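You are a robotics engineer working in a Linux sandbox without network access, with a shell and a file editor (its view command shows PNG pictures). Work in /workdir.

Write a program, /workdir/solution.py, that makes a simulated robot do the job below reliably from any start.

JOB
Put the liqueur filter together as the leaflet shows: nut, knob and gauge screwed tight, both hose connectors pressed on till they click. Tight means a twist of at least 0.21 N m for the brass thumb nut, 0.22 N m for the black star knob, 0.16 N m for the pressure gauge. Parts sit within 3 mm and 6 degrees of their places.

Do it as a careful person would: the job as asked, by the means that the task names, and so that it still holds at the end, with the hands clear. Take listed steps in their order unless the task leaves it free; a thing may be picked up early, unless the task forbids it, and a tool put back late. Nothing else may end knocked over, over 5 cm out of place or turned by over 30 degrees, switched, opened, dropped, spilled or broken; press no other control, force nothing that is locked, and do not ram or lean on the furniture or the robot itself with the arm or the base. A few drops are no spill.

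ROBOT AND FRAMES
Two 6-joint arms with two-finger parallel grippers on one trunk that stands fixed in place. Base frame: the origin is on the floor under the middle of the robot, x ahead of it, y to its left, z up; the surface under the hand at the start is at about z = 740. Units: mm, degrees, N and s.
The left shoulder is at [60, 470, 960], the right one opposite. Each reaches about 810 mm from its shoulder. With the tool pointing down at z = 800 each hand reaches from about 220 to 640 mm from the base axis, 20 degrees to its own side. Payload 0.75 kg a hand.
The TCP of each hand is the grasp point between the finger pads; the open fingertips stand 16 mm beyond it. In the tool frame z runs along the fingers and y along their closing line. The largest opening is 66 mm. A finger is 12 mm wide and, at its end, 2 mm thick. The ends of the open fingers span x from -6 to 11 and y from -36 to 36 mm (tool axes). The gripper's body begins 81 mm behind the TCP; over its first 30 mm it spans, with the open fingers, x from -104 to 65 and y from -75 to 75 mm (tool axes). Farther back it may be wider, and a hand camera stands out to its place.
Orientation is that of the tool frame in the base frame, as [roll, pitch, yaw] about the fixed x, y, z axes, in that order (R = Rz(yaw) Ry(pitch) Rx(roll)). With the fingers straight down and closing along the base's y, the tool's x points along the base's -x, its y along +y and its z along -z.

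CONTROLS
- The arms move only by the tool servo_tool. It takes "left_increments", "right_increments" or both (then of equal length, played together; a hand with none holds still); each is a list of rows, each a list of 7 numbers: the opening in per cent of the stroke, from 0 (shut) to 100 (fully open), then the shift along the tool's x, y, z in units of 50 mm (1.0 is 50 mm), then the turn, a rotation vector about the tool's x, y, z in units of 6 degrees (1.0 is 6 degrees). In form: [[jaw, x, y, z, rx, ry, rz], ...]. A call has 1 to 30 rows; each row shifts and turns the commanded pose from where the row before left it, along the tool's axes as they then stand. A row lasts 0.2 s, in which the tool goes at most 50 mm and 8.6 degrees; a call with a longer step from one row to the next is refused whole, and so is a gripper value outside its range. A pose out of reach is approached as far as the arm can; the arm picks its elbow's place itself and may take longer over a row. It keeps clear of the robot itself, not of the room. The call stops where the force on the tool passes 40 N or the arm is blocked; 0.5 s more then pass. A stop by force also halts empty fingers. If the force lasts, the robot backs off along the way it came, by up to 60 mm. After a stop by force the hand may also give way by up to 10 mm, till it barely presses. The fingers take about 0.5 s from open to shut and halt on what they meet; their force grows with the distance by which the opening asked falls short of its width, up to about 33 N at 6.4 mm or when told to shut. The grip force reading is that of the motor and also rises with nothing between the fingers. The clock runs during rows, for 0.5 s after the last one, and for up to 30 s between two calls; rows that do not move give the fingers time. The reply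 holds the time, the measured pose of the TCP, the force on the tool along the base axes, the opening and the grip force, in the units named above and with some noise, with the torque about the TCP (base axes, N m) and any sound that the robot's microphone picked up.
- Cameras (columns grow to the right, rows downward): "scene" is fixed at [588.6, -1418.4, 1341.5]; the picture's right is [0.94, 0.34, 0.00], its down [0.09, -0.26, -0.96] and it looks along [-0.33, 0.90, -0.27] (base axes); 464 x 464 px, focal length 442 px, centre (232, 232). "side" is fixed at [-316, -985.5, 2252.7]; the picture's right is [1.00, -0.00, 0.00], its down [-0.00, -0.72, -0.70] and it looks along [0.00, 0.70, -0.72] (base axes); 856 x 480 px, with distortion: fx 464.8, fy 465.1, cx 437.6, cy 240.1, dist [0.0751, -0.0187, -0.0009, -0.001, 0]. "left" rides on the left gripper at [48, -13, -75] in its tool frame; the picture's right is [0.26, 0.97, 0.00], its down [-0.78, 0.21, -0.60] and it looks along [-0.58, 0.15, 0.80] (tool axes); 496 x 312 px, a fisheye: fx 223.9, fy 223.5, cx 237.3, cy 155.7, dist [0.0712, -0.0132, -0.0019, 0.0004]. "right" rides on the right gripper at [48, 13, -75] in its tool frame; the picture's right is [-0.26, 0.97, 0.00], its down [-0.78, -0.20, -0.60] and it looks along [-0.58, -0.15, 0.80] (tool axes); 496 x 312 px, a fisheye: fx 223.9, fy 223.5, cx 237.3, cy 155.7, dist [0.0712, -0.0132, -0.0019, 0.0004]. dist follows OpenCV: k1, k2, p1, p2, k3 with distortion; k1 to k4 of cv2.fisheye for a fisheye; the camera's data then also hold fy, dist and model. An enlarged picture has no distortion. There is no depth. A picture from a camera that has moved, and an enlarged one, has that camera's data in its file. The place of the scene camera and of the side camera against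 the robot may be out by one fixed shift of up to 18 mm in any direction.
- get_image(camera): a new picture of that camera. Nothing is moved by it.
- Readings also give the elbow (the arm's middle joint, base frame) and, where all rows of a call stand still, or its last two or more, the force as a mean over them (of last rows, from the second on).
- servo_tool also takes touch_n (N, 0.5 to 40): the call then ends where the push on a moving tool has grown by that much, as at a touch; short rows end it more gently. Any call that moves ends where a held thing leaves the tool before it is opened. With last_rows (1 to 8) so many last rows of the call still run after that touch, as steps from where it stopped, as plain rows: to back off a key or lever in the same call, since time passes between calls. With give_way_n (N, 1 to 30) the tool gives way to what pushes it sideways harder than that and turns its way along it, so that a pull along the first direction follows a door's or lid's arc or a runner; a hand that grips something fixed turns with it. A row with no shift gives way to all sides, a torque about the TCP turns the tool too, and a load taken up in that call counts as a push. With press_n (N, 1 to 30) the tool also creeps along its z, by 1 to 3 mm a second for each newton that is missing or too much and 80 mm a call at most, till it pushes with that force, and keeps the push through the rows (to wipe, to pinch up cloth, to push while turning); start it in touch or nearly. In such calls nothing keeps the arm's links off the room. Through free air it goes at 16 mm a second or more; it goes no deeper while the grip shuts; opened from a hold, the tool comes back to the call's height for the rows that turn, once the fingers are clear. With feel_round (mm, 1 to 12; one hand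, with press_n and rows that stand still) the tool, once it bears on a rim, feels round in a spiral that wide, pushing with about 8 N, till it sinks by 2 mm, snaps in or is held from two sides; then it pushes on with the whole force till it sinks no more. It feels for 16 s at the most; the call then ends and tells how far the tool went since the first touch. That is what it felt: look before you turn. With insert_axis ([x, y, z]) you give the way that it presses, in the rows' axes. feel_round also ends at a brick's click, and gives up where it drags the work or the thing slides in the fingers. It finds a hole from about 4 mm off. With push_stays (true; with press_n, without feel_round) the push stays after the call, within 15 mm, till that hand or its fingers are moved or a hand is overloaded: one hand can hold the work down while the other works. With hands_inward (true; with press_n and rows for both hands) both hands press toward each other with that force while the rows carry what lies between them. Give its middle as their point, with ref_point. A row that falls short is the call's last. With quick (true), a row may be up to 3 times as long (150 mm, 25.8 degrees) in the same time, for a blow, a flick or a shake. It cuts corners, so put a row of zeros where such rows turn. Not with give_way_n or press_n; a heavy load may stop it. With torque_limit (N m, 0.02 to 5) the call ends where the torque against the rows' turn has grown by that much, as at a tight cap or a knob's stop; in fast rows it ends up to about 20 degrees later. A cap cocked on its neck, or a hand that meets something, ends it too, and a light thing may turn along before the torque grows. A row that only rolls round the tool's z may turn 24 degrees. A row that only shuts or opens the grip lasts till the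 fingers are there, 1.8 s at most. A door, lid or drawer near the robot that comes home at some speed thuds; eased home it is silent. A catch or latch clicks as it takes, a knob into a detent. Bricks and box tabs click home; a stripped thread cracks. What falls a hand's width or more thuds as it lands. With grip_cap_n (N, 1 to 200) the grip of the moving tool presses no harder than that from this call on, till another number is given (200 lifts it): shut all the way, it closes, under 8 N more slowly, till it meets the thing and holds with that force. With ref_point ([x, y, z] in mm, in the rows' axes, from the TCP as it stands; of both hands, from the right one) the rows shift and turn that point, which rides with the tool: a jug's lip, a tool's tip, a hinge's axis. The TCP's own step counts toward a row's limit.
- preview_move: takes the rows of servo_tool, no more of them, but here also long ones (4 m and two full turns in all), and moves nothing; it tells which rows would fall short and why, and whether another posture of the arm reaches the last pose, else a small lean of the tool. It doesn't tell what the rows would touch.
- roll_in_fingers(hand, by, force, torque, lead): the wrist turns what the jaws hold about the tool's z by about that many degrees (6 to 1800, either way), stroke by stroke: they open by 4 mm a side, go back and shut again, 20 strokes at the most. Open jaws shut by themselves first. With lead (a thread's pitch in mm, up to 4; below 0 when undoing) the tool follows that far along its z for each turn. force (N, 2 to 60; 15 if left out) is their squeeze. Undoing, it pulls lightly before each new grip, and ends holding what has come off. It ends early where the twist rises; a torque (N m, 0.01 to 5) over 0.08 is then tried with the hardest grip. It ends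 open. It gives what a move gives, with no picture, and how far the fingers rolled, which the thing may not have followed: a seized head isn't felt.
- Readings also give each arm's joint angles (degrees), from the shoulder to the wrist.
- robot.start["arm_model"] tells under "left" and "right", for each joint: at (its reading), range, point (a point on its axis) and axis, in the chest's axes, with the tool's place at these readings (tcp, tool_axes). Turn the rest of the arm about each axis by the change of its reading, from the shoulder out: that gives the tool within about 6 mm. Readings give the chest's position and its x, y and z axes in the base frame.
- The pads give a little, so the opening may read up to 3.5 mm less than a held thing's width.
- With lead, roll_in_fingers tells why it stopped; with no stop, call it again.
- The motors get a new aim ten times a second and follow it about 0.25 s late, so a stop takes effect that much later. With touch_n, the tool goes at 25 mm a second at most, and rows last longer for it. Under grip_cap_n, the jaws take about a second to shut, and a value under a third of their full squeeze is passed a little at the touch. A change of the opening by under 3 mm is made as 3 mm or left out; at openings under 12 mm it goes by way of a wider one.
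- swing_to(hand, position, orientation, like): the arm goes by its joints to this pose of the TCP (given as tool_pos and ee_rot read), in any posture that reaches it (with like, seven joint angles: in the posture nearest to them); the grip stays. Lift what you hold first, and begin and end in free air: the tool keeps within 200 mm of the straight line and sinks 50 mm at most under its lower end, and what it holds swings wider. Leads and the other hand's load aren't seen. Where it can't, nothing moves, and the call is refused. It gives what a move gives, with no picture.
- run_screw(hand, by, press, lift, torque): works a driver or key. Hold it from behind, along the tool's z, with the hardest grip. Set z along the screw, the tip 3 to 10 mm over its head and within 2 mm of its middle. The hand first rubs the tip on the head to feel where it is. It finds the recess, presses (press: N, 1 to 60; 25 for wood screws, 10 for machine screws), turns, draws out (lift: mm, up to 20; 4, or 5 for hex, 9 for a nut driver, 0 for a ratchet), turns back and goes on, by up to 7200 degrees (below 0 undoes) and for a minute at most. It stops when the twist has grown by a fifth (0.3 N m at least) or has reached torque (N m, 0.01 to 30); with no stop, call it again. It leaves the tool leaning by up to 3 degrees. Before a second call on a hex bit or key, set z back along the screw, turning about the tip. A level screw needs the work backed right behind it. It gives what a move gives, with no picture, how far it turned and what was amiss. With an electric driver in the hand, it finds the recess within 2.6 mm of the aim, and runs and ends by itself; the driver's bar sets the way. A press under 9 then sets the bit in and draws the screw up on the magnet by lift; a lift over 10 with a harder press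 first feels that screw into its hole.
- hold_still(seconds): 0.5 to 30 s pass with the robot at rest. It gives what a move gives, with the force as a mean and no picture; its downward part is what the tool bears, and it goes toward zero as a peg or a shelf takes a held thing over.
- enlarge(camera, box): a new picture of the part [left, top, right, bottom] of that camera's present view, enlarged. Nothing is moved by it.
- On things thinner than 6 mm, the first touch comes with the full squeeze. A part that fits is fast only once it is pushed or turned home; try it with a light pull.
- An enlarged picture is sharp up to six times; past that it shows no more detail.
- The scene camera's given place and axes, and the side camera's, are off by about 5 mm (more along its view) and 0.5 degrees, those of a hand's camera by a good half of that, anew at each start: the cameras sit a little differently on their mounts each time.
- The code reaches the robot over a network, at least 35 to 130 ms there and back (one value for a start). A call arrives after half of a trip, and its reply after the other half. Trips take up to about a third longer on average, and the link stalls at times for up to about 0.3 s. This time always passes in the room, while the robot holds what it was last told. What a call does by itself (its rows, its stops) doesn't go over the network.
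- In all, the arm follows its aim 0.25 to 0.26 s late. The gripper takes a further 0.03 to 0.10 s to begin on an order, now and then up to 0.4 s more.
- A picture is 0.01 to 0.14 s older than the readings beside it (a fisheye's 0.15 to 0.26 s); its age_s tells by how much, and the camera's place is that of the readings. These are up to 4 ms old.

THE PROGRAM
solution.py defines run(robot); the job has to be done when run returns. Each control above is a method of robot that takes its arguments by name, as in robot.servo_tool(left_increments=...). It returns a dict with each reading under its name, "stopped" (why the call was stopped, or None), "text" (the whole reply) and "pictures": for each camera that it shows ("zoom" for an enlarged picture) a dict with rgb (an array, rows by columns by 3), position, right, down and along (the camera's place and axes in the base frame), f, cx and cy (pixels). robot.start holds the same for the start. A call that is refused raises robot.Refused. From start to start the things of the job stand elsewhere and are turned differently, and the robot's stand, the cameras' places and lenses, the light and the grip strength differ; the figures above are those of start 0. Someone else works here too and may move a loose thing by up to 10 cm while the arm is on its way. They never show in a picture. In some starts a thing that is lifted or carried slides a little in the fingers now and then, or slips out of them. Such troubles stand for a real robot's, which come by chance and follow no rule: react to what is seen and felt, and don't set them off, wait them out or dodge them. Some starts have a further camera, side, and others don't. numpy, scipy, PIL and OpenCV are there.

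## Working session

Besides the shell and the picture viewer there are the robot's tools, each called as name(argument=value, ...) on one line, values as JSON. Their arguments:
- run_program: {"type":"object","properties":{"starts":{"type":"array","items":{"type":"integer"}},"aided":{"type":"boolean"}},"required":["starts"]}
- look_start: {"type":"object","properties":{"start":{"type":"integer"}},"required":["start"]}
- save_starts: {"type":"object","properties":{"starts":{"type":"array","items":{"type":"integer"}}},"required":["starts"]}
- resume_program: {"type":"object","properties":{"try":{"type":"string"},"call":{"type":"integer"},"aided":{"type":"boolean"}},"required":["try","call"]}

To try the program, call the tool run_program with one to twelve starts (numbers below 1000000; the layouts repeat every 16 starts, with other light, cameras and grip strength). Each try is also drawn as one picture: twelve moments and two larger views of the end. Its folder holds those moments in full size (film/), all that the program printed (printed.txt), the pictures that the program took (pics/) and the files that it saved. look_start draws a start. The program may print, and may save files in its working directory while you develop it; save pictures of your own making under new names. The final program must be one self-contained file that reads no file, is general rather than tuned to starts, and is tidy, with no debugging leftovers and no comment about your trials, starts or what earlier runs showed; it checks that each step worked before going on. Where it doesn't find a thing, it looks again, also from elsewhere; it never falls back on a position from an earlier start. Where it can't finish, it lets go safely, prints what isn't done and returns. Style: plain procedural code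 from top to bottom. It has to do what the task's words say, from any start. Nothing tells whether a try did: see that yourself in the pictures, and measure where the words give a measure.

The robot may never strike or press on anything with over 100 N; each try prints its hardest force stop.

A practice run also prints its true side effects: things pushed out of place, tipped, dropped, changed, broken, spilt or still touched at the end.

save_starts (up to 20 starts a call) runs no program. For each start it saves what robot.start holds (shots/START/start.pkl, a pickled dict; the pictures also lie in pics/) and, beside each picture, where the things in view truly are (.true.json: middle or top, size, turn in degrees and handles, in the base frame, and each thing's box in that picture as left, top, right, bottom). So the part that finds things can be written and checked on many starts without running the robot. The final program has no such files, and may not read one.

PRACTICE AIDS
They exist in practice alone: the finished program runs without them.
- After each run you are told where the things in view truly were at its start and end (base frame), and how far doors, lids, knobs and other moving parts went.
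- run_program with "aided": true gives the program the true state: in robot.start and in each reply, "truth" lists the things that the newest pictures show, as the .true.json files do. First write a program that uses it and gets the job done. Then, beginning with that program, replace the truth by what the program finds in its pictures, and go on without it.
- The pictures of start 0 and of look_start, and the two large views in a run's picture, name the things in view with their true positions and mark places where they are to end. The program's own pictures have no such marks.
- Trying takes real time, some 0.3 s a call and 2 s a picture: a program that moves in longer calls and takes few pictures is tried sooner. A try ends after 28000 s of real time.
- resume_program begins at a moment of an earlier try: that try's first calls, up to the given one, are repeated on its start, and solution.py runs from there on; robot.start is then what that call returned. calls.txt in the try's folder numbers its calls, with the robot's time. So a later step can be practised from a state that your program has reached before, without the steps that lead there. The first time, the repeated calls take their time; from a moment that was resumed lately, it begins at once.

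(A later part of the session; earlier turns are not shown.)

run_program(starts=[145,147,148,149,150,152,153,154,155,156,158,159], aided=true)

```text
start 145: the program ran to its end; ended at 1772 s after 1362 calls; force stops 0; side effects: none; picture: runs/037_start145/film.png
truly, at the start (base frame, mm): filter base middle [426.0, -145.0, 819.0], turned 33.0 degrees; red seal ring middle [396.0, 115.0, 753.0], turned -90.0 degrees; blue spacer disc middle [519.0, 185.0, 754.0], turned 167.0 degrees; brown filter pad middle [478.0, 35.0, 754.0], turned -90.0 degrees; blue spacer disc middle [547.0, 10.0, 754.0], turned -62.0 degrees; yellow filter pad middle [538.0, 118.0, 754.0], turned -2.0 degrees; blue spacer disc middle [478.0, 115.0, 754.0], turned -90.0 degrees; white filter pad middle [539.0, 280.0, 745.0], turned -28.0 degrees; blue spacer disc middle [379.0, 0.0, 754.0], turned -57.0 degrees; clear filter bell middle [529.0, -371.0, 804.0], turned -44.0 degrees; brass thumb nut middle [342.0, -356.0, 752.0], turned -83.0 degrees; black star knob middle [429.0, -508.0, 750.0], turned 62.0 degrees; pressure gauge middle [413.0, -265.0, 760.0], turned -179.0 degrees; red hose connector middle [424.0, -388.0, 760.0], turned -38.0 degrees; blue hose connector middle [474.0, -235.0, 751.0], turned -66.0 degrees; disc board middle [478.0, 115.0, 744.0], turned -90.0 degrees
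truly, at the end (base frame, mm): filter base middle [426.0, -144.0, 819.0], turned 33.0 degrees; red seal ring middle [427.0, -144.0, 770.0], turned 179.0 degrees; blue spacer disc middle [426.0, -144.0, 797.0], turned -174.0 degrees; brown filter pad middle [425.0, -144.0, 787.0], turned -89.0 degrees; blue spacer disc middle [425.0, -145.0, 817.0], turned -101.0 degrees; yellow filter pad middle [426.0, -145.0, 807.0], turned -87.0 degrees; blue spacer disc middle [425.0, -144.0, 777.0], turned -149.0 degrees; white filter pad middle [426.0, -144.0, 827.0], turned 37.0 degrees; blue spacer disc middle [426.0, -145.0, 837.0], turned -122.0 degrees; clear filter bell middle [425.0, -145.0, 830.0], turned -27.0 degrees; brass thumb nut middle [426.0, -144.0, 848.0], turned -106.0 degrees; black star knob middle [426.0, -144.0, 896.0], turned -68.0 degrees; pressure gauge middle [464.0, -82.0, 782.0], turned 23.0 degrees; red hose connector middle [385.0, -204.0, 789.0], turned -10.0 degrees; blue hose connector middle [497.0, -133.0, 789.0], turned -97.0 degrees; fittings board middle [478.0, -375.0, 749.0], turned -90.0 degrees

start 147: the program ran to its end; ended at 2786 s after 2008 calls; force stops 2, the hardest at 47 N; side effects: none; picture: runs/037_start147/film.png
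truly, at the start (base frame, mm): filter base middle [469.0, -63.0, 819.0], turned 11.0 degrees; red seal ring middle [446.0, 215.0, 753.0], turned -90.0 degrees; blue spacer disc middle [534.0, 373.0, 745.0], turned 60.0 degrees; brown filter pad middle [535.0, 97.0, 754.0], turned -1.0 degrees; blue spacer disc middle [631.0, 108.0, 754.0], turned -132.0 degrees; yellow filter pad middle [610.0, 215.0, 754.0], turned -90.0 degrees; blue spacer disc middle [528.0, 215.0, 754.0], turned -90.0 degrees; white filter pad middle [520.0, 295.0, 754.0], turned 33.0 degrees; blue spacer disc middle [449.0, 117.0, 754.0], turned -102.0 degrees; clear filter bell middle [599.0, -240.0, 804.0], turned -89.0 degrees; brass thumb nut middle [498.0, -234.0, 755.0], turned 51.0 degrees; black star knob middle [529.0, -354.0, 759.0], turned -107.0 degrees; pressure gauge middle [601.0, -320.0, 765.0], turned -89.0 degrees; red hose connector middle [401.0, -289.0, 760.0], turned 53.0 degrees; blue hose connector middle [407.0, -339.0, 760.0], turned -41.0 degrees; fittings board middle [518.0, -282.0, 749.0], turned -89.0 degrees
truly, at the end (base frame, mm): filter base middle [455.0, -53.0, 819.0], turned 36.0 degrees; red seal ring middle [455.0, -53.0, 770.0], turned 131.0 degrees; blue spacer disc middle [454.0, -53.0, 797.0], turned 96.0 degrees; brown filter pad middle [455.0, -53.0, 787.0], turned 34.0 degrees; blue spacer disc middle [455.0, -54.0, 817.0], turned -145.0 degrees; yellow filter pad middle [454.0, -53.0, 807.0], turned -131.0 degrees; blue spacer disc middle [454.0, -54.0, 777.0], turned -136.0 degrees; white filter pad middle [454.0, -53.0, 827.0], turned 134.0 degrees; blue spacer disc middle [454.0, -53.0, 837.0], turned -167.0 degrees; clear filter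 bell middle [455.0, -53.0, 829.0], turned -95.0 degrees; brass thumb nut middle [455.0, -53.0, 848.0], turned 63.0 degrees; black star knob middle [455.0, -53.0, 895.0], turned -59.0 degrees; pressure gauge middle [489.0, 12.0, 782.0], turned -94.0 degrees; red hose connector middle [418.0, -115.0, 789.0], turned 131.0 degrees; blue hose connector middle [524.0, -35.0, 789.0], turned -81.0 degrees; fittings board middle [518.0, -282.0, 749.0], turned -89.0 degrees

start 148: the program ran to its end; ended at 1803 s after 1265 calls; force stops 0; side effects: none; picture: runs/037_start148/film.png
truly, at the start (base frame, mm): filter base middle [451.0, -35.0, 819.0], turned -100.0 degrees; red seal ring middle [380.0, 208.0, 753.0], turned -91.0 degrees; blue spacer disc middle [525.0, 344.0, 751.0], turned -57.0 degrees; brown filter pad middle [470.0, 112.0, 754.0], turned 151.0 degrees; blue spacer disc middle [608.0, 109.0, 752.0], turned 132.0 degrees; yellow filter pad middle [531.0, 211.0, 754.0], turned -92.0 degrees; blue spacer disc middle [453.0, 211.0, 754.0], turned -15.0 degrees; white filter pad middle [424.0, 391.0, 745.0], turned 72.0 degrees; blue spacer disc middle [372.0, 119.0, 754.0], turned -155.0 degrees; clear filter bell middle [545.0, -86.0, 768.0], turned -27.0 degrees; brass thumb nut middle [369.0, -218.0, 755.0], turned 179.0 degrees; black star knob middle [402.0, -370.0, 755.0], turned 62.0 degrees; pressure gauge middle [592.0, -343.0, 765.0], turned 2.0 degrees; red hose connector middle [455.0, -285.0, 760.0], turned -23.0 degrees; blue hose connector middle [403.0, -266.0, 760.0], turned 94.0 degrees; fittings board middle [478.0, -275.0, 749.0], turned -90.0 degrees
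truly, at the end (base frame, mm): filter base middle [451.0, -36.0, 819.0], turned -100.0 degrees; red seal ring middle [451.0, -36.0, 770.0], turned 91.0 degrees; blue spacer disc middle [451.0, -35.0, 777.0], turned 122.0 degrees; brown filter pad middle [452.0, -36.0, 787.0], turned 106.0 degrees; blue spacer disc middle [451.0, -37.0, 837.0], turned 154.0 degrees; yellow filter pad middle [452.0, -35.0, 807.0], turned -158.0 degrees; blue spacer disc middle [452.0, -36.0, 817.0], turned 8.0 degrees; white filter pad middle [451.0, -36.0, 827.0], turned -174.0 degrees; blue spacer disc middle [452.0, -36.0, 797.0], turned -122.0 degrees; clear filter bell middle [451.0, -35.0, 829.0], turned 174.0 degrees; brass thumb nut middle [451.0, -36.0, 848.0], turned -161.0 degrees; black star knob middle [451.0, -36.0, 895.0], turned -111.0 degrees; pressure gauge middle [471.0, -107.0, 782.0], turned 82.0 degrees; red hose connector middle [436.0, 34.0, 789.0], turned -175.0 degrees; blue hose connector middle [412.0, -96.0, 789.0], turned 122.0 degrees; fittings board middle [478.0, -275.0, 749.0], turned -90.0 degrees

start 149: the program ran to its end; ended at 1718 s after 1372 calls; force stops 0; side effects: none; picture: runs/037_start149/film.png
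truly, at the start (base frame, mm): filter base middle [400.0, -147.0, 819.0], turned -137.0 degrees; red seal ring middle [279.0, 217.0, 749.0], turned -113.0 degrees; blue spacer disc middle [547.0, 254.0, 750.0], turned -128.0 degrees; brown filter pad middle [428.0, 35.0, 754.0], turned -90.0 degrees; blue spacer disc middle [510.0, 35.0, 754.0], turned -90.0 degrees; yellow filter pad middle [510.0, 115.0, 754.0], turned -90.0 degrees; blue spacer disc middle [421.0, 159.0, 754.0], turned -141.0 degrees; white filter pad middle [400.0, 274.0, 745.0], turned -163.0 degrees; blue spacer disc middle [360.0, 23.0, 754.0], turned 115.0 degrees; clear filter bell middle [459.0, -315.0, 804.0], turned 84.0 degrees; brass thumb nut middle [398.0, -290.0, 755.0], turned -161.0 degrees; black star knob middle [428.0, -450.0, 759.0], turned -60.0 degrees; pressure gauge middle [493.0, -409.0, 765.0], turned -100.0 degrees; red hose connector middle [256.0, -317.0, 750.0], turned -15.0 degrees; blue hose connector middle [554.0, -274.0, 751.0], turned 61.0 degrees; disc board middle [428.0, 115.0, 744.0], turned -90.0 degrees
truly, at the end (base frame, mm): filter base middle [400.0, -146.0, 819.0], turned -137.0 degrees; red seal ring middle [399.0, -147.0, 770.0], turned -13.0 degrees; blue spacer disc middle [399.0, -147.0, 777.0], turned 86.0 degrees; brown filter pad middle [400.0, -147.0, 787.0], turned -88.0 degrees; blue spacer disc middle [400.0, -147.0, 837.0], turned 3.0 degrees; yellow filter pad middle [400.0, -147.0, 807.0], turned -157.0 degrees; blue spacer disc middle [400.0, -147.0, 817.0], turned -74.0 degrees; white filter pad middle [400.0, -147.0, 827.0], turned -137.0 degrees; blue spacer disc middle [400.0, -147.0, 797.0], turned 25.0 degrees; clear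 filter bell middle [400.0, -146.0, 829.0], turned 4.0 degrees; brass thumb nut middle [400.0, -146.0, 848.0], turned -64.0 degrees; black star knob middle [400.0, -146.0, 895.0], turned -58.0 degrees; pressure gauge middle [373.0, -215.0, 782.0], turned 36.0 degrees; red hose connector middle [429.0, -81.0, 789.0], turned 57.0 degrees; blue hose connector middle [332.0, -171.0, 789.0], turned 22.0 degrees; fittings board middle [426.0, -374.0, 749.0], turned -95.0 degrees

start 150: the program ran to its end; ended at 1626 s after 1247 calls; force stops 1, the hardest at 40 N; side effects: none; picture: runs/037_start150/film.png
truly, at the start (base frame, mm): filter base middle [399.0, -15.0, 819.0], turned 1.0 degrees; red seal ring middle [349.0, 300.0, 752.0], turned -85.0 degrees; blue spacer disc middle [404.0, 442.0, 745.0], turned 136.0 degrees; brown filter pad middle [488.0, 199.0, 754.0], turned -17.0 degrees; blue spacer disc middle [555.0, 213.0, 754.0], turned -4.0 degrees; yellow filter pad middle [575.0, 284.0, 754.0], turned 132.0 degrees; blue spacer disc middle [494.0, 289.0, 754.0], turned 92.0 degrees; white filter pad middle [509.0, 445.0, 745.0], turned -39.0 degrees; blue spacer disc middle [382.0, 178.0, 754.0], turned -25.0 degrees; clear filter bell middle [293.0, -320.0, 769.0], turned -65.0 degrees; brass thumb nut middle [592.0, -275.0, 755.0], turned 18.0 degrees; black star knob middle [453.0, -281.0, 759.0], turned -67.0 degrees; pressure gauge middle [556.0, -196.0, 765.0], turned -33.0 degrees; red hose connector middle [574.0, -133.0, 753.0], turned 140.0 degrees; blue hose connector middle [500.0, -133.0, 753.0], turned 35.0 degrees; disc board middle [478.0, 265.0, 744.0], turned -90.0 degrees
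truly, at the end (base frame, mm): filter base middle [397.0, -9.0, 819.0], turned 5.0 degrees; red seal ring middle [398.0, -9.0, 770.0], turned 77.0 degrees; blue spacer disc middle [397.0, -10.0, 777.0], turned 118.0 degrees; brown filter pad middle [397.0, -10.0, 787.0], turned 0.0 degrees; blue spacer disc middle [397.0, -10.0, 837.0], turned -64.0 degrees; yellow filter pad middle [397.0, -9.0, 807.0], turned 130.0 degrees; blue spacer disc middle [397.0, -9.0, 797.0], turned -90.0 degrees; white filter pad middle [397.0, -10.0, 827.0], turned 87.0 degrees; blue spacer disc middle [397.0, -9.0, 817.0], turned 31.0 degrees; clear filter bell middle [398.0, -9.0, 829.0], turned 22.0 degrees; brass thumb nut middle [397.0, -9.0, 848.0], turned 17.0 degrees; black star knob middle [397.0, -9.0, 895.0], turned 5.0 degrees; pressure gauge middle [460.0, 29.0, 782.0], turned 140.0 degrees; red hose connector middle [334.0, -44.0, 789.0], turned -174.0 degrees; blue hose connector middle [466.0, -32.0, 789.0], turned -107.0 degrees; disc board middle [484.0, 265.0, 744.0], turned -90.0 degrees

start 152: the program ran to its end; ended at 1608 s after 1115 calls; force stops 0; side effects: none; picture: runs/037_start152/film.png
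truly, at the start (base frame, mm): filter base middle [403.0, -87.0, 819.0], turned 124.0 degrees; red seal ring middle [368.0, 173.0, 753.0], turned 24.0 degrees; blue spacer disc middle [568.0, 268.0, 754.0], turned 13.0 degrees; brown filter pad middle [443.0, 70.0, 754.0], turned -145.0 degrees; blue spacer disc middle [556.0, 51.0, 754.0], turned -94.0 degrees; yellow filter pad middle [498.0, 204.0, 754.0], turned -89.0 degrees; blue spacer disc middle [348.0, 295.0, 751.0], turned 28.0 degrees; white filter pad middle [426.0, 297.0, 751.0], turned -10.0 degrees; blue spacer disc middle [347.0, 78.0, 752.0], turned 32.0 degrees; clear filter bell middle [586.0, -331.0, 804.0], turned -2.0 degrees; brass thumb nut middle [458.0, -250.0, 755.0], turned -47.0 degrees; black star knob middle [447.0, -456.0, 750.0], turned 69.0 degrees; pressure gauge middle [385.0, -313.0, 765.0], turned -156.0 degrees; red hose connector middle [358.0, -397.0, 760.0], turned 52.0 degrees; blue hose connector middle [450.0, -341.0, 760.0], turned -159.0 degrees; disc board middle [478.0, 165.0, 744.0], turned -90.0 degrees
truly, at the end (base frame, mm): filter base middle [402.0, -87.0, 819.0], turned 124.0 degrees; red seal ring middle [402.0, -87.0, 770.0], turned 163.0 degrees; blue spacer disc middle [403.0, -87.0, 797.0], turned -77.0 degrees; brown filter pad middle [403.0, -87.0, 787.0], turned -145.0 degrees; blue spacer disc middle [403.0, -88.0, 777.0], turned -172.0 degrees; yellow filter pad middle [403.0, -87.0, 807.0], turned -167.0 degrees; blue spacer disc middle [402.0, -86.0, 817.0], turned -166.0 degrees; white filter pad middle [403.0, -87.0, 827.0], turned 100.0 degrees; blue spacer disc middle [402.0, -86.0, 837.0], turned 57.0 degrees; clear filter bell middle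 [402.0, -86.0, 829.0], turned 34.0 degrees; brass thumb nut middle [402.0, -87.0, 848.0], turned -135.0 degrees; black star knob middle [402.0, -87.0, 895.0], turned 33.0 degrees; pressure gauge middle [339.0, -50.0, 782.0], turned 141.0 degrees; red hose connector middle [462.0, -126.0, 789.0], turned -46.0 degrees; blue hose connector middle [388.0, -16.0, 789.0], turned 173.0 degrees; fittings board middle [478.0, -325.0, 749.0], turned -90.0 degrees

start 153: the program ran to its end; ended at 1916 s after 1378 calls; force stops 0; side effects: none; picture: runs/037_start153/film.png
truly, at the start (base frame, mm): filter base middle [418.0, 73.0, 819.0], turned -93.0 degrees; red seal ring middle [346.0, 315.0, 753.0], turned -90.0 degrees; blue spacer disc middle [419.0, 391.0, 754.0], turned 92.0 degrees; brown filter pad middle [432.0, 212.0, 754.0], turned 127.0 degrees; blue spacer disc middle [555.0, 228.0, 753.0], turned -3.0 degrees; yellow filter pad middle [495.0, 336.0, 754.0], turned -5.0 degrees; blue spacer disc middle [428.0, 315.0, 754.0], turned -90.0 degrees; white filter pad middle [392.0, 512.0, 745.0], turned 89.0 degrees; blue spacer disc middle [312.0, 235.0, 754.0], turned 125.0 degrees; clear filter bell middle [481.0, -94.0, 804.0], turned -152.0 degrees; brass thumb nut middle [325.0, -107.0, 755.0], turned 169.0 degrees; black star knob middle [439.0, -349.0, 750.0], turned -161.0 degrees; pressure gauge middle [536.0, -204.0, 765.0], turned -157.0 degrees; red hose connector middle [406.0, -80.0, 753.0], turned 50.0 degrees; blue hose connector middle [324.0, -173.0, 760.0], turned 89.0 degrees; fittings board middle [428.0, -175.0, 749.0], turned -90.0 degrees
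truly, at the end (base frame, mm): filter base middle [426.0, 75.0, 819.0], turned -88.0 degrees; red seal ring middle [426.0, 75.0, 770.0], turned -39.0 degrees; blue spacer disc middle [426.0, 75.0, 777.0], turned -17.0 degrees; brown filter pad middle [426.0, 75.0, 787.0], turned 32.0 degrees; blue spacer disc middle [425.0, 75.0, 817.0], turned -95.0 degrees; yellow filter pad middle [425.0, 75.0, 807.0], turned -40.0 degrees; blue spacer disc middle [425.0, 75.0, 797.0], turned 138.0 degrees; white filter pad middle [425.0, 75.0, 827.0], turned -180.0 degrees; blue spacer disc middle [427.0, 76.0, 837.0], turned 60.0 degrees; clear filter bell middle [426.0, 75.0, 829.0], turned -172.0 degrees; brass thumb nut middle [426.0, 75.0, 848.0], turned -132.0 degrees; black star knob middle [426.0, 75.0, 895.0], turned -69.0 degrees; pressure gauge middle [460.0, 10.0, 782.0], turned -50.0 degrees; red hose connector middle [396.0, 141.0, 789.0], turned 176.0 degrees; blue hose connector middle [399.0, 9.0, 789.0], turned -163.0 degrees; disc board middle [427.0, 315.0, 744.0], turned -90.0 degrees

start 154: the program ran to its end; ended at 1588 s after 1157 calls; force stops 0; side effects: none; picture: runs/037_start154/film.png
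truly, at the start (base frame, mm): filter base middle [471.0, 82.0, 819.0], turned 179.0 degrees; red seal ring middle [371.0, 317.0, 753.0], turned -115.0 degrees; blue spacer disc middle [538.0, 377.0, 754.0], turned 175.0 degrees; brown filter pad middle [462.0, 227.0, 754.0], turned -151.0 degrees; blue spacer disc middle [600.0, 189.0, 753.0], turned -93.0 degrees; yellow filter pad middle [576.0, 313.0, 754.0], turned -91.0 degrees; blue spacer disc middle [494.0, 314.0, 754.0], turned -91.0 degrees; white filter pad middle [513.0, 468.0, 745.0], turned 54.0 degrees; blue spacer disc middle [376.0, 216.0, 754.0], turned -90.0 degrees; clear filter bell middle [520.0, -123.0, 804.0], turned 1.0 degrees; brass thumb nut middle [443.0, -151.0, 755.0], turned 20.0 degrees; black star knob middle [440.0, -311.0, 750.0], turned -58.0 degrees; pressure gauge middle [600.0, -106.0, 765.0], turned -19.0 degrees; red hose connector middle [461.0, -203.0, 760.0], turned 137.0 degrees; blue hose connector middle [309.0, -186.0, 751.0], turned -3.0 degrees; fittings board middle [478.0, -175.0, 749.0], turned -90.0 degrees
truly, at the end (base frame, mm): filter base middle [471.0, 82.0, 819.0], turned 179.0 degrees; red seal ring middle [470.0, 82.0, 770.0], turned -168.0 degrees; blue spacer disc middle [470.0, 82.0, 797.0], turned 107.0 degrees; brown filter pad middle [471.0, 81.0, 787.0], turned 112.0 degrees; blue spacer disc middle [471.0, 83.0, 817.0], turned -157.0 degrees; yellow filter pad middle [471.0, 83.0, 807.0], turned 168.0 degrees; blue spacer disc middle [470.0, 81.0, 777.0], turned 120.0 degrees; white filter pad middle [470.0, 83.0, 827.0], turned -139.0 degrees; blue spacer disc middle [471.0, 81.0, 837.0], turned 154.0 degrees; clear filter bell middle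 [471.0, 83.0, 829.0], turned -12.0 degrees; brass thumb nut middle [471.0, 82.0, 848.0], turned -34.0 degrees; black star knob middle [471.0, 82.0, 895.0], turned -144.0 degrees; pressure gauge middle [404.0, 51.0, 782.0], turned -51.0 degrees; red hose connector middle [537.0, 109.0, 789.0], turned -15.0 degrees; blue hose connector middle [405.0, 111.0, 789.0], turned 60.0 degrees; disc board middle [494.0, 314.0, 744.0], turned -91.0 degrees

start 155: the program ran to its end; ended at 1993 s after 1381 calls; force stops 0; side effects: none; picture: runs/037_start155/film.png
truly, at the start (base frame, mm): filter base middle [456.0, -15.0, 819.0], turned 174.0 degrees; red seal ring middle [388.0, 260.0, 753.0], turned 158.0 degrees; blue spacer disc middle [490.0, 388.0, 753.0], turned -140.0 degrees; brown filter pad middle [478.0, 185.0, 754.0], turned -90.0 degrees; blue spacer disc middle [596.0, 176.0, 754.0], turned -35.0 degrees; yellow filter pad middle [560.0, 265.0, 754.0], turned -90.0 degrees; blue spacer disc middle [483.0, 302.0, 754.0], turned -74.0 degrees; white filter pad middle [396.0, 345.0, 754.0], turned -90.0 degrees; blue spacer disc middle [371.0, 170.0, 754.0], turned 126.0 degrees; clear filter bell middle [588.0, -53.0, 769.0], turned 153.0 degrees; brass thumb nut middle [494.0, -171.0, 755.0], turned -81.0 degrees; black star knob middle [452.0, -290.0, 759.0], turned -134.0 degrees; pressure gauge middle [545.0, -281.0, 765.0], turned -135.0 degrees; red hose connector middle [425.0, -160.0, 760.0], turned -135.0 degrees; blue hose connector middle [369.0, -149.0, 760.0], turned -35.0 degrees; fittings board middle [478.0, -225.0, 749.0], turned -90.0 degrees
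truly, at the end (base frame, mm): filter base middle [456.0, -15.0, 819.0], turned 174.0 degrees; red seal ring middle [456.0, -15.0, 770.0], turned -57.0 degrees; blue spacer disc middle [456.0, -15.0, 777.0], turned 116.0 degrees; brown filter pad middle [455.0, -15.0, 787.0], turned -121.0 degrees; blue spacer disc middle [455.0, -16.0, 797.0], turned -36.0 degrees; yellow filter pad middle [457.0, -16.0, 807.0], turned -157.0 degrees; blue spacer disc middle [456.0, -16.0, 817.0], turned 142.0 degrees; white filter pad middle [456.0, -15.0, 827.0], turned -16.0 degrees; blue spacer disc middle [456.0, -16.0, 837.0], turned 179.0 degrees; clear filter bell middle [455.0, -15.0, 829.0], turned 64.0 degrees; brass thumb nut middle [456.0, -15.0, 848.0], turned -9.0 degrees; black star knob middle [456.0, -15.0, 895.0], turned 168.0 degrees; pressure gauge middle [387.0, -40.0, 782.0], turned -45.0 degrees; red hose connector middle [525.0, 5.0, 789.0], turned -74.0 degrees; blue hose connector middle [393.0, 20.0, 789.0], turned 169.0 degrees; disc board middle [478.0, 265.0, 744.0], turned -90.0 degrees

start 156: the program ran to its end; ended at 1554 s after 1164 calls; force stops 0; side effects: none; picture: runs/037_start156/film.png
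truly, at the start (base frame, mm): filter base middle [416.0, -46.0, 819.0], turned 157.0 degrees; red seal ring middle [346.0, 215.0, 753.0], turned -90.0 degrees; blue spacer disc middle [483.0, 343.0, 752.0], turned -104.0 degrees; brown filter pad middle [428.0, 135.0, 754.0], turned -90.0 degrees; blue spacer disc middle [543.0, 126.0, 754.0], turned -92.0 degrees; yellow filter pad middle [289.0, 373.0, 745.0], turned 131.0 degrees; blue spacer disc middle [428.0, 215.0, 754.0], turned -90.0 degrees; white filter pad middle [415.0, 338.0, 753.0], turned -114.0 degrees; blue spacer disc middle [349.0, 123.0, 754.0], turned 96.0 degrees; clear filter bell middle [514.0, -266.0, 804.0], turned -23.0 degrees; brass thumb nut middle [300.0, -250.0, 752.0], turned -88.0 degrees; black star knob middle [402.0, -440.0, 750.0], turned -110.0 degrees; pressure gauge middle [437.0, -256.0, 765.0], turned 93.0 degrees; red hose connector middle [423.0, -311.0, 760.0], turned -139.0 degrees; blue hose connector middle [445.0, -164.0, 751.0], turned 91.0 degrees; disc board middle [428.0, 215.0, 744.0], turned -90.0 degrees
truly, at the end (base frame, mm): filter base middle [416.0, -47.0, 819.0], turned 157.0 degrees; red seal ring middle [416.0, -46.0, 770.0], turned 94.0 degrees; blue spacer disc middle [415.0, -46.0, 797.0], turned 129.0 degrees; brown filter pad middle [415.0, -46.0, 787.0], turned -137.0 degrees; blue spacer disc middle [415.0, -46.0, 817.0], turned -95.0 degrees; yellow filter pad middle [415.0, -46.0, 807.0], turned -167.0 degrees; blue spacer disc middle [415.0, -46.0, 777.0], turned -165.0 degrees; white filter pad middle [416.0, -46.0, 827.0], turned 112.0 degrees; blue spacer disc middle [416.0, -47.0, 837.0], turned -28.0 degrees; clear filter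 bell middle [415.0, -48.0, 829.0], turned 52.0 degrees; brass thumb nut middle [416.0, -47.0, 848.0], turned -142.0 degrees; black star knob middle [416.0, -47.0, 895.0], turned -156.0 degrees; pressure gauge middle [342.0, -50.0, 782.0], turned 110.0 degrees; red hose connector middle [487.0, -47.0, 789.0], turned -53.0 degrees; blue hose connector middle [365.0, 5.0, 789.0], turned -105.0 degrees; fittings board middle [432.0, -274.0, 749.0], turned -93.0 degrees

start 158: the program ran to its end; ended at 1718 s after 1273 calls; force stops 0; side effects: none; picture: runs/037_start158/film.png
truly, at the start (base frame, mm): filter base middle [419.0, 34.0, 819.0], turned 167.0 degrees; red seal ring middle [396.0, 265.0, 753.0], turned -90.0 degrees; blue spacer disc middle [404.0, 342.0, 754.0], turned 130.0 degrees; brown filter pad middle [459.0, 160.0, 754.0], turned -90.0 degrees; blue spacer disc middle [587.0, 174.0, 754.0], turned 59.0 degrees; yellow filter pad middle [319.0, 380.0, 745.0], turned -180.0 degrees; blue spacer disc middle [496.0, 301.0, 754.0], turned 150.0 degrees; white filter pad middle [583.0, 441.0, 745.0], turned 38.0 degrees; blue spacer disc middle [375.0, 160.0, 754.0], turned -8.0 degrees; clear filter bell middle [624.0, -88.0, 768.0], turned 150.0 degrees; brass thumb nut middle [368.0, -229.0, 755.0], turned 92.0 degrees; black star knob middle [453.0, -292.0, 759.0], turned 136.0 degrees; pressure gauge middle [509.0, -178.0, 765.0], turned 13.0 degrees; red hose connector middle [422.0, -141.0, 760.0], turned 25.0 degrees; blue hose connector middle [374.0, -328.0, 750.0], turned -75.0 degrees; fittings board middle [478.0, -225.0, 749.0], turned -90.0 degrees
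truly, at the end (base frame, mm): filter base middle [418.0, 32.0, 819.0], turned 166.0 degrees; red seal ring middle [418.0, 32.0, 770.0], turned -48.0 degrees; blue spacer disc middle [418.0, 32.0, 777.0], turned 41.0 degrees; brown filter pad middle [417.0, 31.0, 787.0], turned -44.0 degrees; blue spacer disc middle [418.0, 32.0, 817.0], turned 22.0 degrees; yellow filter pad middle [418.0, 31.0, 807.0], turned -16.0 degrees; blue spacer disc middle [418.0, 32.0, 797.0], turned 22.0 degrees; white filter pad middle [418.0, 31.0, 827.0], turned -139.0 degrees; blue spacer disc middle [418.0, 32.0, 837.0], turned -144.0 degrees; clear filter bell middle [418.0, 32.0, 829.0], turned 90.0 degrees; brass thumb nut middle [418.0, 32.0, 848.0], turned 23.0 degrees; black star knob middle [418.0, 32.0, 895.0], turned 103.0 degrees; pressure gauge middle [346.0, 17.0, 782.0], turned 75.0 degrees; red hose connector middle [489.0, 43.0, 789.0], turned -88.0 degrees; blue hose connector middle [360.0, 76.0, 789.0], turned -144.0 degrees; disc board middle [479.0, 264.0, 744.0], turned -89.0 degrees

start 159: the program ran to its end; ended at 1659 s after 1114 calls; force stops 0; side effects: none; picture: runs/037_start159/film.png
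truly, at the start (base frame, mm): filter base middle [348.0, -27.0, 819.0], turned 177.0 degrees; red seal ring middle [278.0, 222.0, 749.0], turned -96.0 degrees; blue spacer disc middle [411.0, 313.0, 754.0], turned 125.0 degrees; brown filter pad middle [430.0, 154.0, 754.0], turned -11.0 degrees; blue spacer disc middle [540.0, 101.0, 754.0], turned 17.0 degrees; yellow filter pad middle [510.0, 215.0, 754.0], turned -90.0 degrees; blue spacer disc middle [428.0, 215.0, 754.0], turned -90.0 degrees; white filter pad middle [542.0, 276.0, 754.0], turned -3.0 degrees; blue spacer disc middle [346.0, 135.0, 754.0], turned -90.0 degrees; clear filter bell middle [518.0, -191.0, 804.0], turned -71.0 degrees; brass thumb nut middle [381.0, -220.0, 755.0], turned 114.0 degrees; black star knob middle [483.0, -416.0, 750.0], turned -89.0 degrees; pressure gauge middle [313.0, -250.0, 765.0], turned -7.0 degrees; red hose connector middle [329.0, -172.0, 751.0], turned 103.0 degrees; blue hose connector middle [307.0, -305.0, 760.0], turned 19.0 degrees; disc board middle [428.0, 215.0, 744.0], turned -90.0 degrees
truly, at the end (base frame, mm): filter base middle [350.0, -40.0, 819.0], turned -175.0 degrees; red seal ring middle [349.0, -40.0, 770.0], turned -33.0 degrees; blue spacer disc middle [349.0, -39.0, 797.0], turned 125.0 degrees; brown filter pad middle [349.0, -40.0, 787.0], turned 70.0 degrees; blue spacer disc middle [350.0, -40.0, 817.0], turned 7.0 degrees; yellow filter pad middle [350.0, -39.0, 807.0], turned 174.0 degrees; blue spacer disc middle [351.0, -40.0, 777.0], turned -55.0 degrees; white filter pad middle [349.0, -39.0, 827.0], turned 1.0 degrees; blue spacer disc middle [350.0, -39.0, 837.0], turned -42.0 degrees; clear filter bell middle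 [350.0, -39.0, 829.0], turned 23.0 degrees; brass thumb nut middle [350.0, -40.0, 848.0], turned 179.0 degrees; black star knob middle [350.0, -40.0, 895.0], turned -83.0 degrees; pressure gauge middle [287.0, -78.0, 782.0], turned 89.0 degrees; red hose connector middle [413.0, -5.0, 789.0], turned 38.0 degrees; blue hose connector middle [282.0, -18.0, 789.0], turned 77.0 degrees; fittings board middle [428.0, -275.0, 749.0], turned -90.0 degrees
```

```bash
cd /workdir; for s in 145 147 148 149 150 152 153 154 155 156 158 159; do echo "== $s"; grep -nE "TROUBLE|SLIP|PUT False|GONE|FOUND|NUDGE|BASE None|HAND False" runs/037_start$s/log.txt | cut -c1-170; done
```

```text
== 145
341:LOOK brass thumb nut m0.00 s0.02 GONE
346:FOUND brass thumb nut [ 318. -419.  747.] [-0.05 -0.03  1.  ]
1317:TROUBLE it isn't on its pin reach_round<press_home<fit_in
1328:TROUBLE it isn't on its pin reach_round<press_home<fit_in
== 147
192:PUT False 107.2 drop 14
394:TROUBLE it isn't between the fingers check_grip<screw<fit_in
401:TROUBLE the arm was stopped on its way travel<look_down_on<find_base
1891:TROUBLE the arm was stopped on its way settle<screw<fit_in
1897:TROUBLE the arm was stopped on its way glide<leave<free_hands
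== 148
== 149
== 150
251:HAND False m0.00 s0.00 G[ 1.7 -0.5 14.1] ax[ 0.18  0.01 -0.98] err[-1.6 -4.1 -1.5] tilt 0.2/0 true on base [  0.   0. 175.]
967:TROUBLE it isn't between the fingers check_grip<screw<fit_in
== 152
248:LOOK white filter pad m0.00 s0.04 GONE
253:FOUND white filter pad [364. 332. 745.] [0. 0. 1.]
999:HAND False m0.05 s0.74 G[-6.9  0.1  4.6] ax[-0.77  0.   -0.64] err[-8.8  2.9 -1.9] tilt 0.4/0 true on base [-66.4 -28.8  85. ]
== 153
39:NUDGE [0.61 0.79 0.  ]
50:NUDGE [0.53 0.85 0.  ]
63:NUDGE [0.74 0.67 0.  ]
73:NUDGE [0.67 0.74 0.  ]
75:TROUBLE it doesn't go into its seat seat_ring<fit_in
107:TROUBLE it was not found find_again<take<deliver
137:TROUBLE it was not found find_again<take<deliver
166:TROUBLE it was not found find_again<take<deliver
195:TROUBLE it was not found find_again<take<deliver
217:NUDGE [0.53 0.85 0.  ]
986:TROUBLE it isn't between the fingers check_grip<screw<fit_in
== 154
246:HAND False m0.02 s0.43 G[ 2.5  0.2 12.2] ax[ 0.    0.01 -1.  ] err[-1.5  0.2 -0.5] tilt 0.2/0 true on base [  2.   1. 175.]
1049:HAND False m0.12 s0.40 G[-0.2  0.2  0.5] ax[-0.25 -0.01 -0.97] err[-1.8 -1.4 -1.4] tilt 0.5/1 true on base [-65.5 -28.1  82. ]
== 155
267:PUT False 111.4 drop 14
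== 156
268:HAND False m0.10 s0.51 G[ 1.6 -0.1 14. ] ax[ 0.35 -0.   -0.94] err[ 2.4 -1.2 -0.9] tilt 0.3/2 true on base [ -0.9  -0.4 176. ]
533:LOOK black star knob m0.00 s0.00 GONE
538:FOUND black star knob [ 483. -437.  751.] [-0. -0.  1.]
== 158
== 159
91:LOOK brown filter pad m0.04 s0.08 GONE
96:FOUND brown filter pad [467. 157. 755.] [-0.02 -0.07  1.  ]
919:BASE None ([350.0, -40.0, 819.0], -175.0)
923:BASE None ([350.0, -40.0, 819.0], -175.0)
926:BASE None ([350.0, -40.0, 819.0], -175.0)
928:TROUBLE it doesn't sit in its place fit_in
```

```bash
cd /workdir; sed -n 1,110p runs/037_start153/log.txt | cut -c1-200
```

```text
SURVEY 104.4 []
STATE 0 call 90
PLAN red seal ring left lean -40.0 z8.0 open 26 cost 8.7 stop None
  91 137s l travel<close_in<take r10 T[-253.   -35.2   74.2] F[-3.  1.  1.] Tz-0.02 w25.9  
LOOK red seal ring m0.69 s0.84 moved[ 0.7 -0.   0.4] err[1.1 1.8 0.5] tilt 0.5/0 true on base [-237.9  -84.6   13. ]
  93 139s l glide<close_in<take r6 T[-264.1  -64.3   35.8] F[ 2. -1. -1.] Tz-0.05 w25.9  
LOOK red seal ring m0.61 s0.95 moved[-0.3  0.1 -0.9] err[ 0.8  2.  -0.4] tilt 0.2/0 true on base [-237.9  -84.6   13. ]
  95 142s l glide<close_in<take r7 T[-265.   -72.1   24. ] F[ 1. -0.  0.] Tz0.03 w25.9  
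  96 143s l settle<close_in<take r3 T[-264.8  -74.6   22.6] F[1. 0. 1.] Tz0.02 w25.9  
  97 144s l set_jaw<take<deliver r4 T[-264.4  -75.3   22.8] F[0. 1. 1.] Tz0.02 w5.5  
  98 146s l glide<take<deliver r6 P[-238.2  -85.5   20.6] F[ 3. -1. -2.] Tz0.03 w5.5  
  99 148s l glide<rise<lift_clear r6 P[-238.9  -86.3   63.3] F[ 2. -1. -2.] Tz0.05 w5.5  
HAND True m0.46 s0.94 G[  0.5 -26.4  12.3] ax[ 0.64  0.03 -0.77] err[ 0.5  1.2 -0.6] tilt 1.6/2 true on base [-239.9  -84.7   69. ]
  102 151s l travel<hover<set_on r12 P[-50.4  72.7 168.5] F[-6.  2. -1.] Tz0.06 w5.5  
BASE (array([419.7,  74.8, 740. ]), np.float64(-93.1), array([0., 0.])) ([418.0, 73.0, 819.0], -93.0)
  104 153s l travel<hover<set_on r5 P[ -3.9  -5.2 165.2] F[ 4. -3. -1.] Tz-0.01 w5.5  
HAND True m0.44 s0.94 G[  0.5 -26.4  12.3] ax[ 0.64  0.03 -0.77] err[ 2.7  1.9 -0.9] tilt 0.3/1 true on base [ -3.7  -6.2 170. ]
  106 156s l glide<put_on<set_on r12 P[ 1.  -0.8 53.2] F[-3.  2.  1.] Tz-0.06 w5.5  
  107 157s l glide<line_up<put_on r3 P[ 1.9  0.6 45.8] F[-2.  2.  1.] Tz-0.02 w5.5  
  108 159s l creep<line_up<put_on r5 P[-0.   1.1 37.2] F[-4.  3.  1.] Tz-0.04 w5.5  
  109 160s l steer<line_up<put_on r2 P[-0.3  0.1 37.9] F[-5.  2.  2.] Tz0.03 w5.5  
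  110 162s l creep<put_on<set_on r9 P[ 1.6  2.6 32.5] F[ 1. -1. -0.] Tz-0.02 w5.5  
PUT True 32.6 drop 8
TRUE red seal ring [ 1.8  3.1 33. ] tilt 1 yaw -43.0 base [418.0, 73.0, 819.0] -93.0
  112 164s l set_jaw<let_go<set_on r3 T[-23.9  -8.4  45.9] F[-1.  0.  1.] Tz-0.07 w16.6  
  113 166s l glide<rise<let_go r10 T[-24.4  -8.3 181. ] F[-0. -0. -1.] Tz0.01 w16.6  
STATE on0 call 113
  115 169s l travel<look_down_on<sightings_of r7 T[ -7.4  21.4 169. ] F[-4.  4. -1.] Tz-0.01 w16.6  
  116 171s l set_jaw<look_down_on<sightings_of r3 T[ -8.1  21.3 168.2] F[ 0. -0.  0.] Tz0.00 w65.5  
BASE (array([419.8,  75.1, 739.8]), np.float64(-93.1), array([0., 0.])) ([418.0, 73.0, 819.0], -93.0)
PIN red seal ring m0.67 s0.76 (array([1.5, 1.9, 3.6]), np.float64(5.7)) err[0.9 1.3 0.6] tilt 5.7/6 true on base [ 0.8  3.  33. ]
  119 175s l travel<park<take_turn r16 T[-416.2 -155.8  268.2] F[2. 1. 2.] Tz-0.04 w65.5  
  120 180s r travel<nudge<seat_ring r22 T[25.2 22.7 85.2] F[-4. -5.  0.] Tz-0.04 w0.0  
  121 182s r glide<nudge<seat_ring r9 T[37.5 37.9 45.8] F[-0. -0.  1.] Tz0.03 w0.0  
  122 183s r settle<nudge<seat_ring r3 T[35.6 37.  45.9] F[-1. -1.  0.] Tz0.01 w0.0  
  123 184s r steer<settle<nudge r2 T[36.4 34.8 44.9] F[-4. -4.  1.] Tz0.04 w0.0  
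  124 187s r glide<nudge<seat_ring r10 T[29.  26.4 45.1] F[-2. -2.  1.] Tz0.00 w0.0  
  125 189s r glide<nudge<seat_ring r9 T[35.9 32.5 83.4] F[ 0.  1. -2.] Tz0.01 w0.0  
NUDGE [0.61 0.79 0.  ]
TRUE red seal ring [ 0.8  3.  29. ] tilt 6 yaw -43.0 base [418.0, 73.0, 819.0] -93.0
BASE (array([420.3,  73.9, 740.5]), np.float64(-92.5), array([ 0., -0.])) ([418.0, 73.0, 819.0], -93.0)
PIN red seal ring m0.46 s0.64 (array([0.9, 1. , 2. ]), np.float64(3.6)) err[ 0.5  0.9 -1. ] tilt 3.6/6 true on base [ 0.8  3.  33. ]
  130 196s r travel<nudge<seat_ring r29 T[33.9 36.  92.9] F[-3. -3.  1.] Tz0.01 w0.0  
  131 198s r glide<nudge<seat_ring r9 T[30.6 38.5 48.9] F[-3. -2.  1.] Tz0.04 w0.0  
  132 200s r settle<nudge<seat_ring r3 T[32.3 37.3 44.4] F[0. 1. 1.] Tz0.04 w0.0  
  133 201s r settle<nudge<seat_ring r3 T[33.4 36.1 43.5] F[-0. -0. -1.] Tz-0.04 w0.0  
  134 202s r settle<nudge<seat_ring r3 T[31.4 38.2 47.7] F[ 0. -0. -1.] Tz-0.03 w0.0  
  135 205s r glide<nudge<seat_ring r11 T[24.9 28.  47.8] F[ 4.  4. -2.] Tz0.02 w0.0  
  136 207s r glide<nudge<seat_ring r8 T[34.1 37.3 89.5] F[ 1.  0. -2.] Tz-0.04 w0.0  
NUDGE [0.53 0.85 0.  ]
TRUE red seal ring [ 0.8  3.  29. ] tilt 6 yaw -43.0 base [418.0, 73.0, 819.0] -93.0
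BASE (array([420.3,  74.7, 740. ]), np.float64(-92.7), array([-0.,  0.])) ([418.0, 73.0, 819.0], -93.0)
PIN red seal ring m0.58 s0.68 (array([3. , 1.8, 2.3]), np.float64(5.9)) err[ 1.3 -0.6 -0.8] tilt 5.9/6 true on base [ 0.8  3.  33. ]
  141 209s r travel<nudge<seat_ring r6 T[36.6 32.1 93.6] F[-4. -5.  0.] Tz-0.04 w0.0  
  142 212s r glide<nudge<seat_ring r10 T[39.1 28.4 44.4] F[-2. -2.  1.] Tz0.06 w0.0  
  143 213s r settle<nudge<seat_ring r3 T[39.  30.5 44.3] F[-3. -4.  1.] Tz-0.00 w0.0  
  144 214s r settle<nudge<seat_ring r3 T[38.3 32.  47.9] F[-1. -0. -2.] Tz-0.02 w0.0  
  145 215s r settle<nudge<seat_ring r3 T[37.3 33.3 48.9] F[ 4.  4. -1.] Tz0.05 w0.0  
  146 216s r steer<settle<nudge r2 T[40.  30.8 47.6] F[ 1.  2. -3.] Tz-0.01 w0.0  
  147 217s r steer<settle<nudge r2 T[39.  29.6 48. ] F[ 0.  0. -1.] Tz0.02 w0.0  
  148 221s r glide<nudge<seat_ring r17 T[30.4 21.3 46.9] F[-4. -4.  1.] Tz-0.04 w0.0  
  149 224s r glide<nudge<seat_ring r9 T[38.2 29.5 94.5] F[ 4.  5. -1.] Tz0.03 w0.0  
NUDGE [0.74 0.67 0.  ]
TRUE red seal ring [ 0.8  3.  29. ] tilt 6 yaw -43.0 base [418.0, 73.0, 819.0] -93.0
BASE (array([420.3,  74. , 740.4]), np.float64(-93.0), array([-0.,  0.])) ([418.0, 73.0, 819.0], -93.0)
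PIN red seal ring m0.60 s0.69 (array([2.2, 1.7, 2.6]), np.float64(5.8)) err[ 1.2 -0.4 -0.5] tilt 5.8/6 true on base [ 0.8  3.  33. ]
  154 226s r travel<nudge<seat_ring r4 T[35.7 33.1 90.9] F[-4. -5.  0.] Tz0.04 w0.0  
  155 228s r glide<nudge<seat_ring r10 T[34.3 35.3 47.7] F[-0.  0.  1.] Tz-0.01 w0.0  
  156 229s r settle<nudge<seat_ring r3 T[36.1 33.6 43. ] F[ 4.  5. -1.] Tz-0.07 w0.0  
  157 230s r settle<nudge<seat_ring r3 T[36.  34.8 46.8] F[ 0.  0. -2.] Tz-0.01 w0.0  
  158 235s r glide<nudge<seat_ring r18 T[26.8 28.7 50.4] F[-2. -3.  1.] Tz-0.02 w0.0  
  159 237s r glide<nudge<seat_ring r9 T[35.9 37.4 94.1] F[ 0.  0. -1.] Tz0.03 w0.0  
NUDGE [0.67 0.74 0.  ]
TRUE red seal ring [ 0.8  3.  29. ] tilt 6 yaw -43.0 base [418.0, 73.0, 819.0] -93.0
TROUBLE it doesn't go into its seat seat_ring<fit_in
  161 238s r set_jaw<free_hands r3 T[35.7 37.6 94.1] F[ 2.  3. -1.] Tz0.06 w10.1  
  162 240s r glide<leave<free_hands r6 T[ 58.8  34.1 153.3] F[ 4.  5. -0.] Tz0.05 w10.1  
  163 244s r travel<park<take_turn r18 T[ 578.2 -100.5  273.2] F[ 2. -1.  1.] Tz-0.07 w10.1  
  164 248s l travel<look_down_on<find_base r13 T[-60.1 -44.1 333.3] F[-3.  2. -2.] Tz0.01 w65.5  
  166 251s l travel<look_down_on<sightings_of r7 T[ -8.6  23.4 169.8] F[-4.  4. -1.] Tz0.04 w65.5  
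BASE (array([419.9,  75.2, 739.5]), np.float64(-93.1), array([0., 0.])) ([418.0, 73.0, 819.0], -93.0)
PIN red seal ring m0.67 s0.77 (array([1.4, 2. , 3.4]), np.float64(5.5)) err[1.  1.4 0.4] tilt 5.5/6 true on base [ 0.8  3.  33. ]
  169 254s l travel<look_down_on<sightings_of r12 T[ -9.9 -30.2 133.2] F[-2.  3. -0.] Tz-0.02 w65.5  
BASE (array([420. ,  74.9, 740.3]), np.float64(-93.0), array([-0.,  0.])) ([418.0, 73.0, 819.0], -93.0)
PIN red seal ring m0.44 s0.56 (array([1.4, 1.7, 1.8]), np.float64(5.8)) err[ 0.9  1.2 -1.2] tilt 5.8/6 true on base [ 0.8  3.  33. ]
  172 258s l travel<look_down_on<sightings_of r14 T[-10.6   0.1 183.8] F[-3.  3. -0.] Tz-0.09 w65.5  
BASE (array([420.5,  74.8, 740.6]), np.float64(-93.3), array([ 0., -0.])) ([418.0, 73.0, 819.0], -93.0)
PIN red seal ring m0.35 s0.42 (array([ 1.7,  2.5, -0.7]), np.float64(5.4)) err[ 2.3  0.9 -3.7] tilt 5.4/6 true on base [ 0.8  3.  33. ]
  175 261s l travel<look_down_on<look_round r7 T[-43.1 -27.5 298.4] F[-0.  0. -2.] Tz-0.04 w65.5  
  177 265s l travel<look_down_on<look_round r17 T[ 18.3 -20.8 203.8] F[-4.  5. -1.] Tz0.04 w65.5  
  179 269s l travel<park<take_turn r15 T[-414.2 -159.   266.4] F[2. 0. 1.] Tz-0.04 w65.5  
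  180 272s r travel<overlook<find_again r14 T[ 200.4 -109.   234.8] F[-2. -2. -0.] Tz-0.07 w10.1  
  183 274s r travel<overlook<find_again r7 T[203.   60.6 234.2] F[-4. -3. -1.] Tz0.07 w10.1  
  186 276s r travel<overlook<find_again r6 T[324.  -12.6 237.5] F[2. 2. 0.] Tz0.02 w10.1  
  189 278s r travel<overlook<find_again r6 T[442.3  81.5 226.9] F[-3. -1. -1.] Tz0.03 w10.1  
  192 280s r travel<overlook<find_again r7 T[452.9 -93.9 242. ] F[2. 0. 1.] Tz-0.01 w10.1  
  195 282s r travel<park<take_turn r4 T[578.5 -97.3 267.5] F[ 0.  1. -2.] Tz0.01 w10.1  
  196 285s l travel<overlook<find_again r14 T[ -38.6 -122.4  232.3] F[-2.  2. -0.] Tz0.05 w65.5  
  199 288s l travel<overlook<find_again r7 T[-57.4  47.1 235.7] F[-3.  2. -0.] Tz0.00 w65.5  
  202 290s l travel<overlook<find_again r6 T[-174.6  -43.5  239.4] F[ 2. -2.  0.] Tz-0.02 w65.5  
  205 291s l travel<overlook<find_again r6 T[-298.4   35.2  228.5] F[-3.  1. -1.] Tz-0.02 w65.5  
  208 294s l travel<overlook<find_again r7 T[-287.4 -135.7  239.7] F[ 2. -0.  0.] Tz0.03 w65.5  
  211 297s l travel<look_down_on<look_round r9 T[-48.  -35.7 259. ] F[-2.  2. -1.] Tz0.02 w65.5  
  213 300s l travel<park<take_turn r12 T[-416.2 -160.7  271.4] F[1. 0. 1.] Tz-0.03 w65.5  
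  214 305s r travel<look_down_on<look_round r21 T[108.8 -45.9 278.6] F[-2. -3. -1.] Tz0.02 w10.1  
  215 307s r set_jaw<look_down_on<look_round r3 T[108.5 -45.7 278.8] F[-2. -4. -1.] Tz0.06 w65.5  
TROUBLE it was not found find_again<take<deliver
  217 309s r bear<relax<free_hands r4 T[109.2 -46.2 277.7] F[-0. -1.  0.] Tz0.05 w65.5  
  218 310s r glide<leave<free_hands r7 T[114.6 -64.6 334.7] F[ 0.  0. -2.] Tz0.06 w65.5  
  219 315s r travel<park<take_turn r19 T[581.  -97.1 269.7] F[1. 0. 1.] Tz-0.03 w65.5  
```

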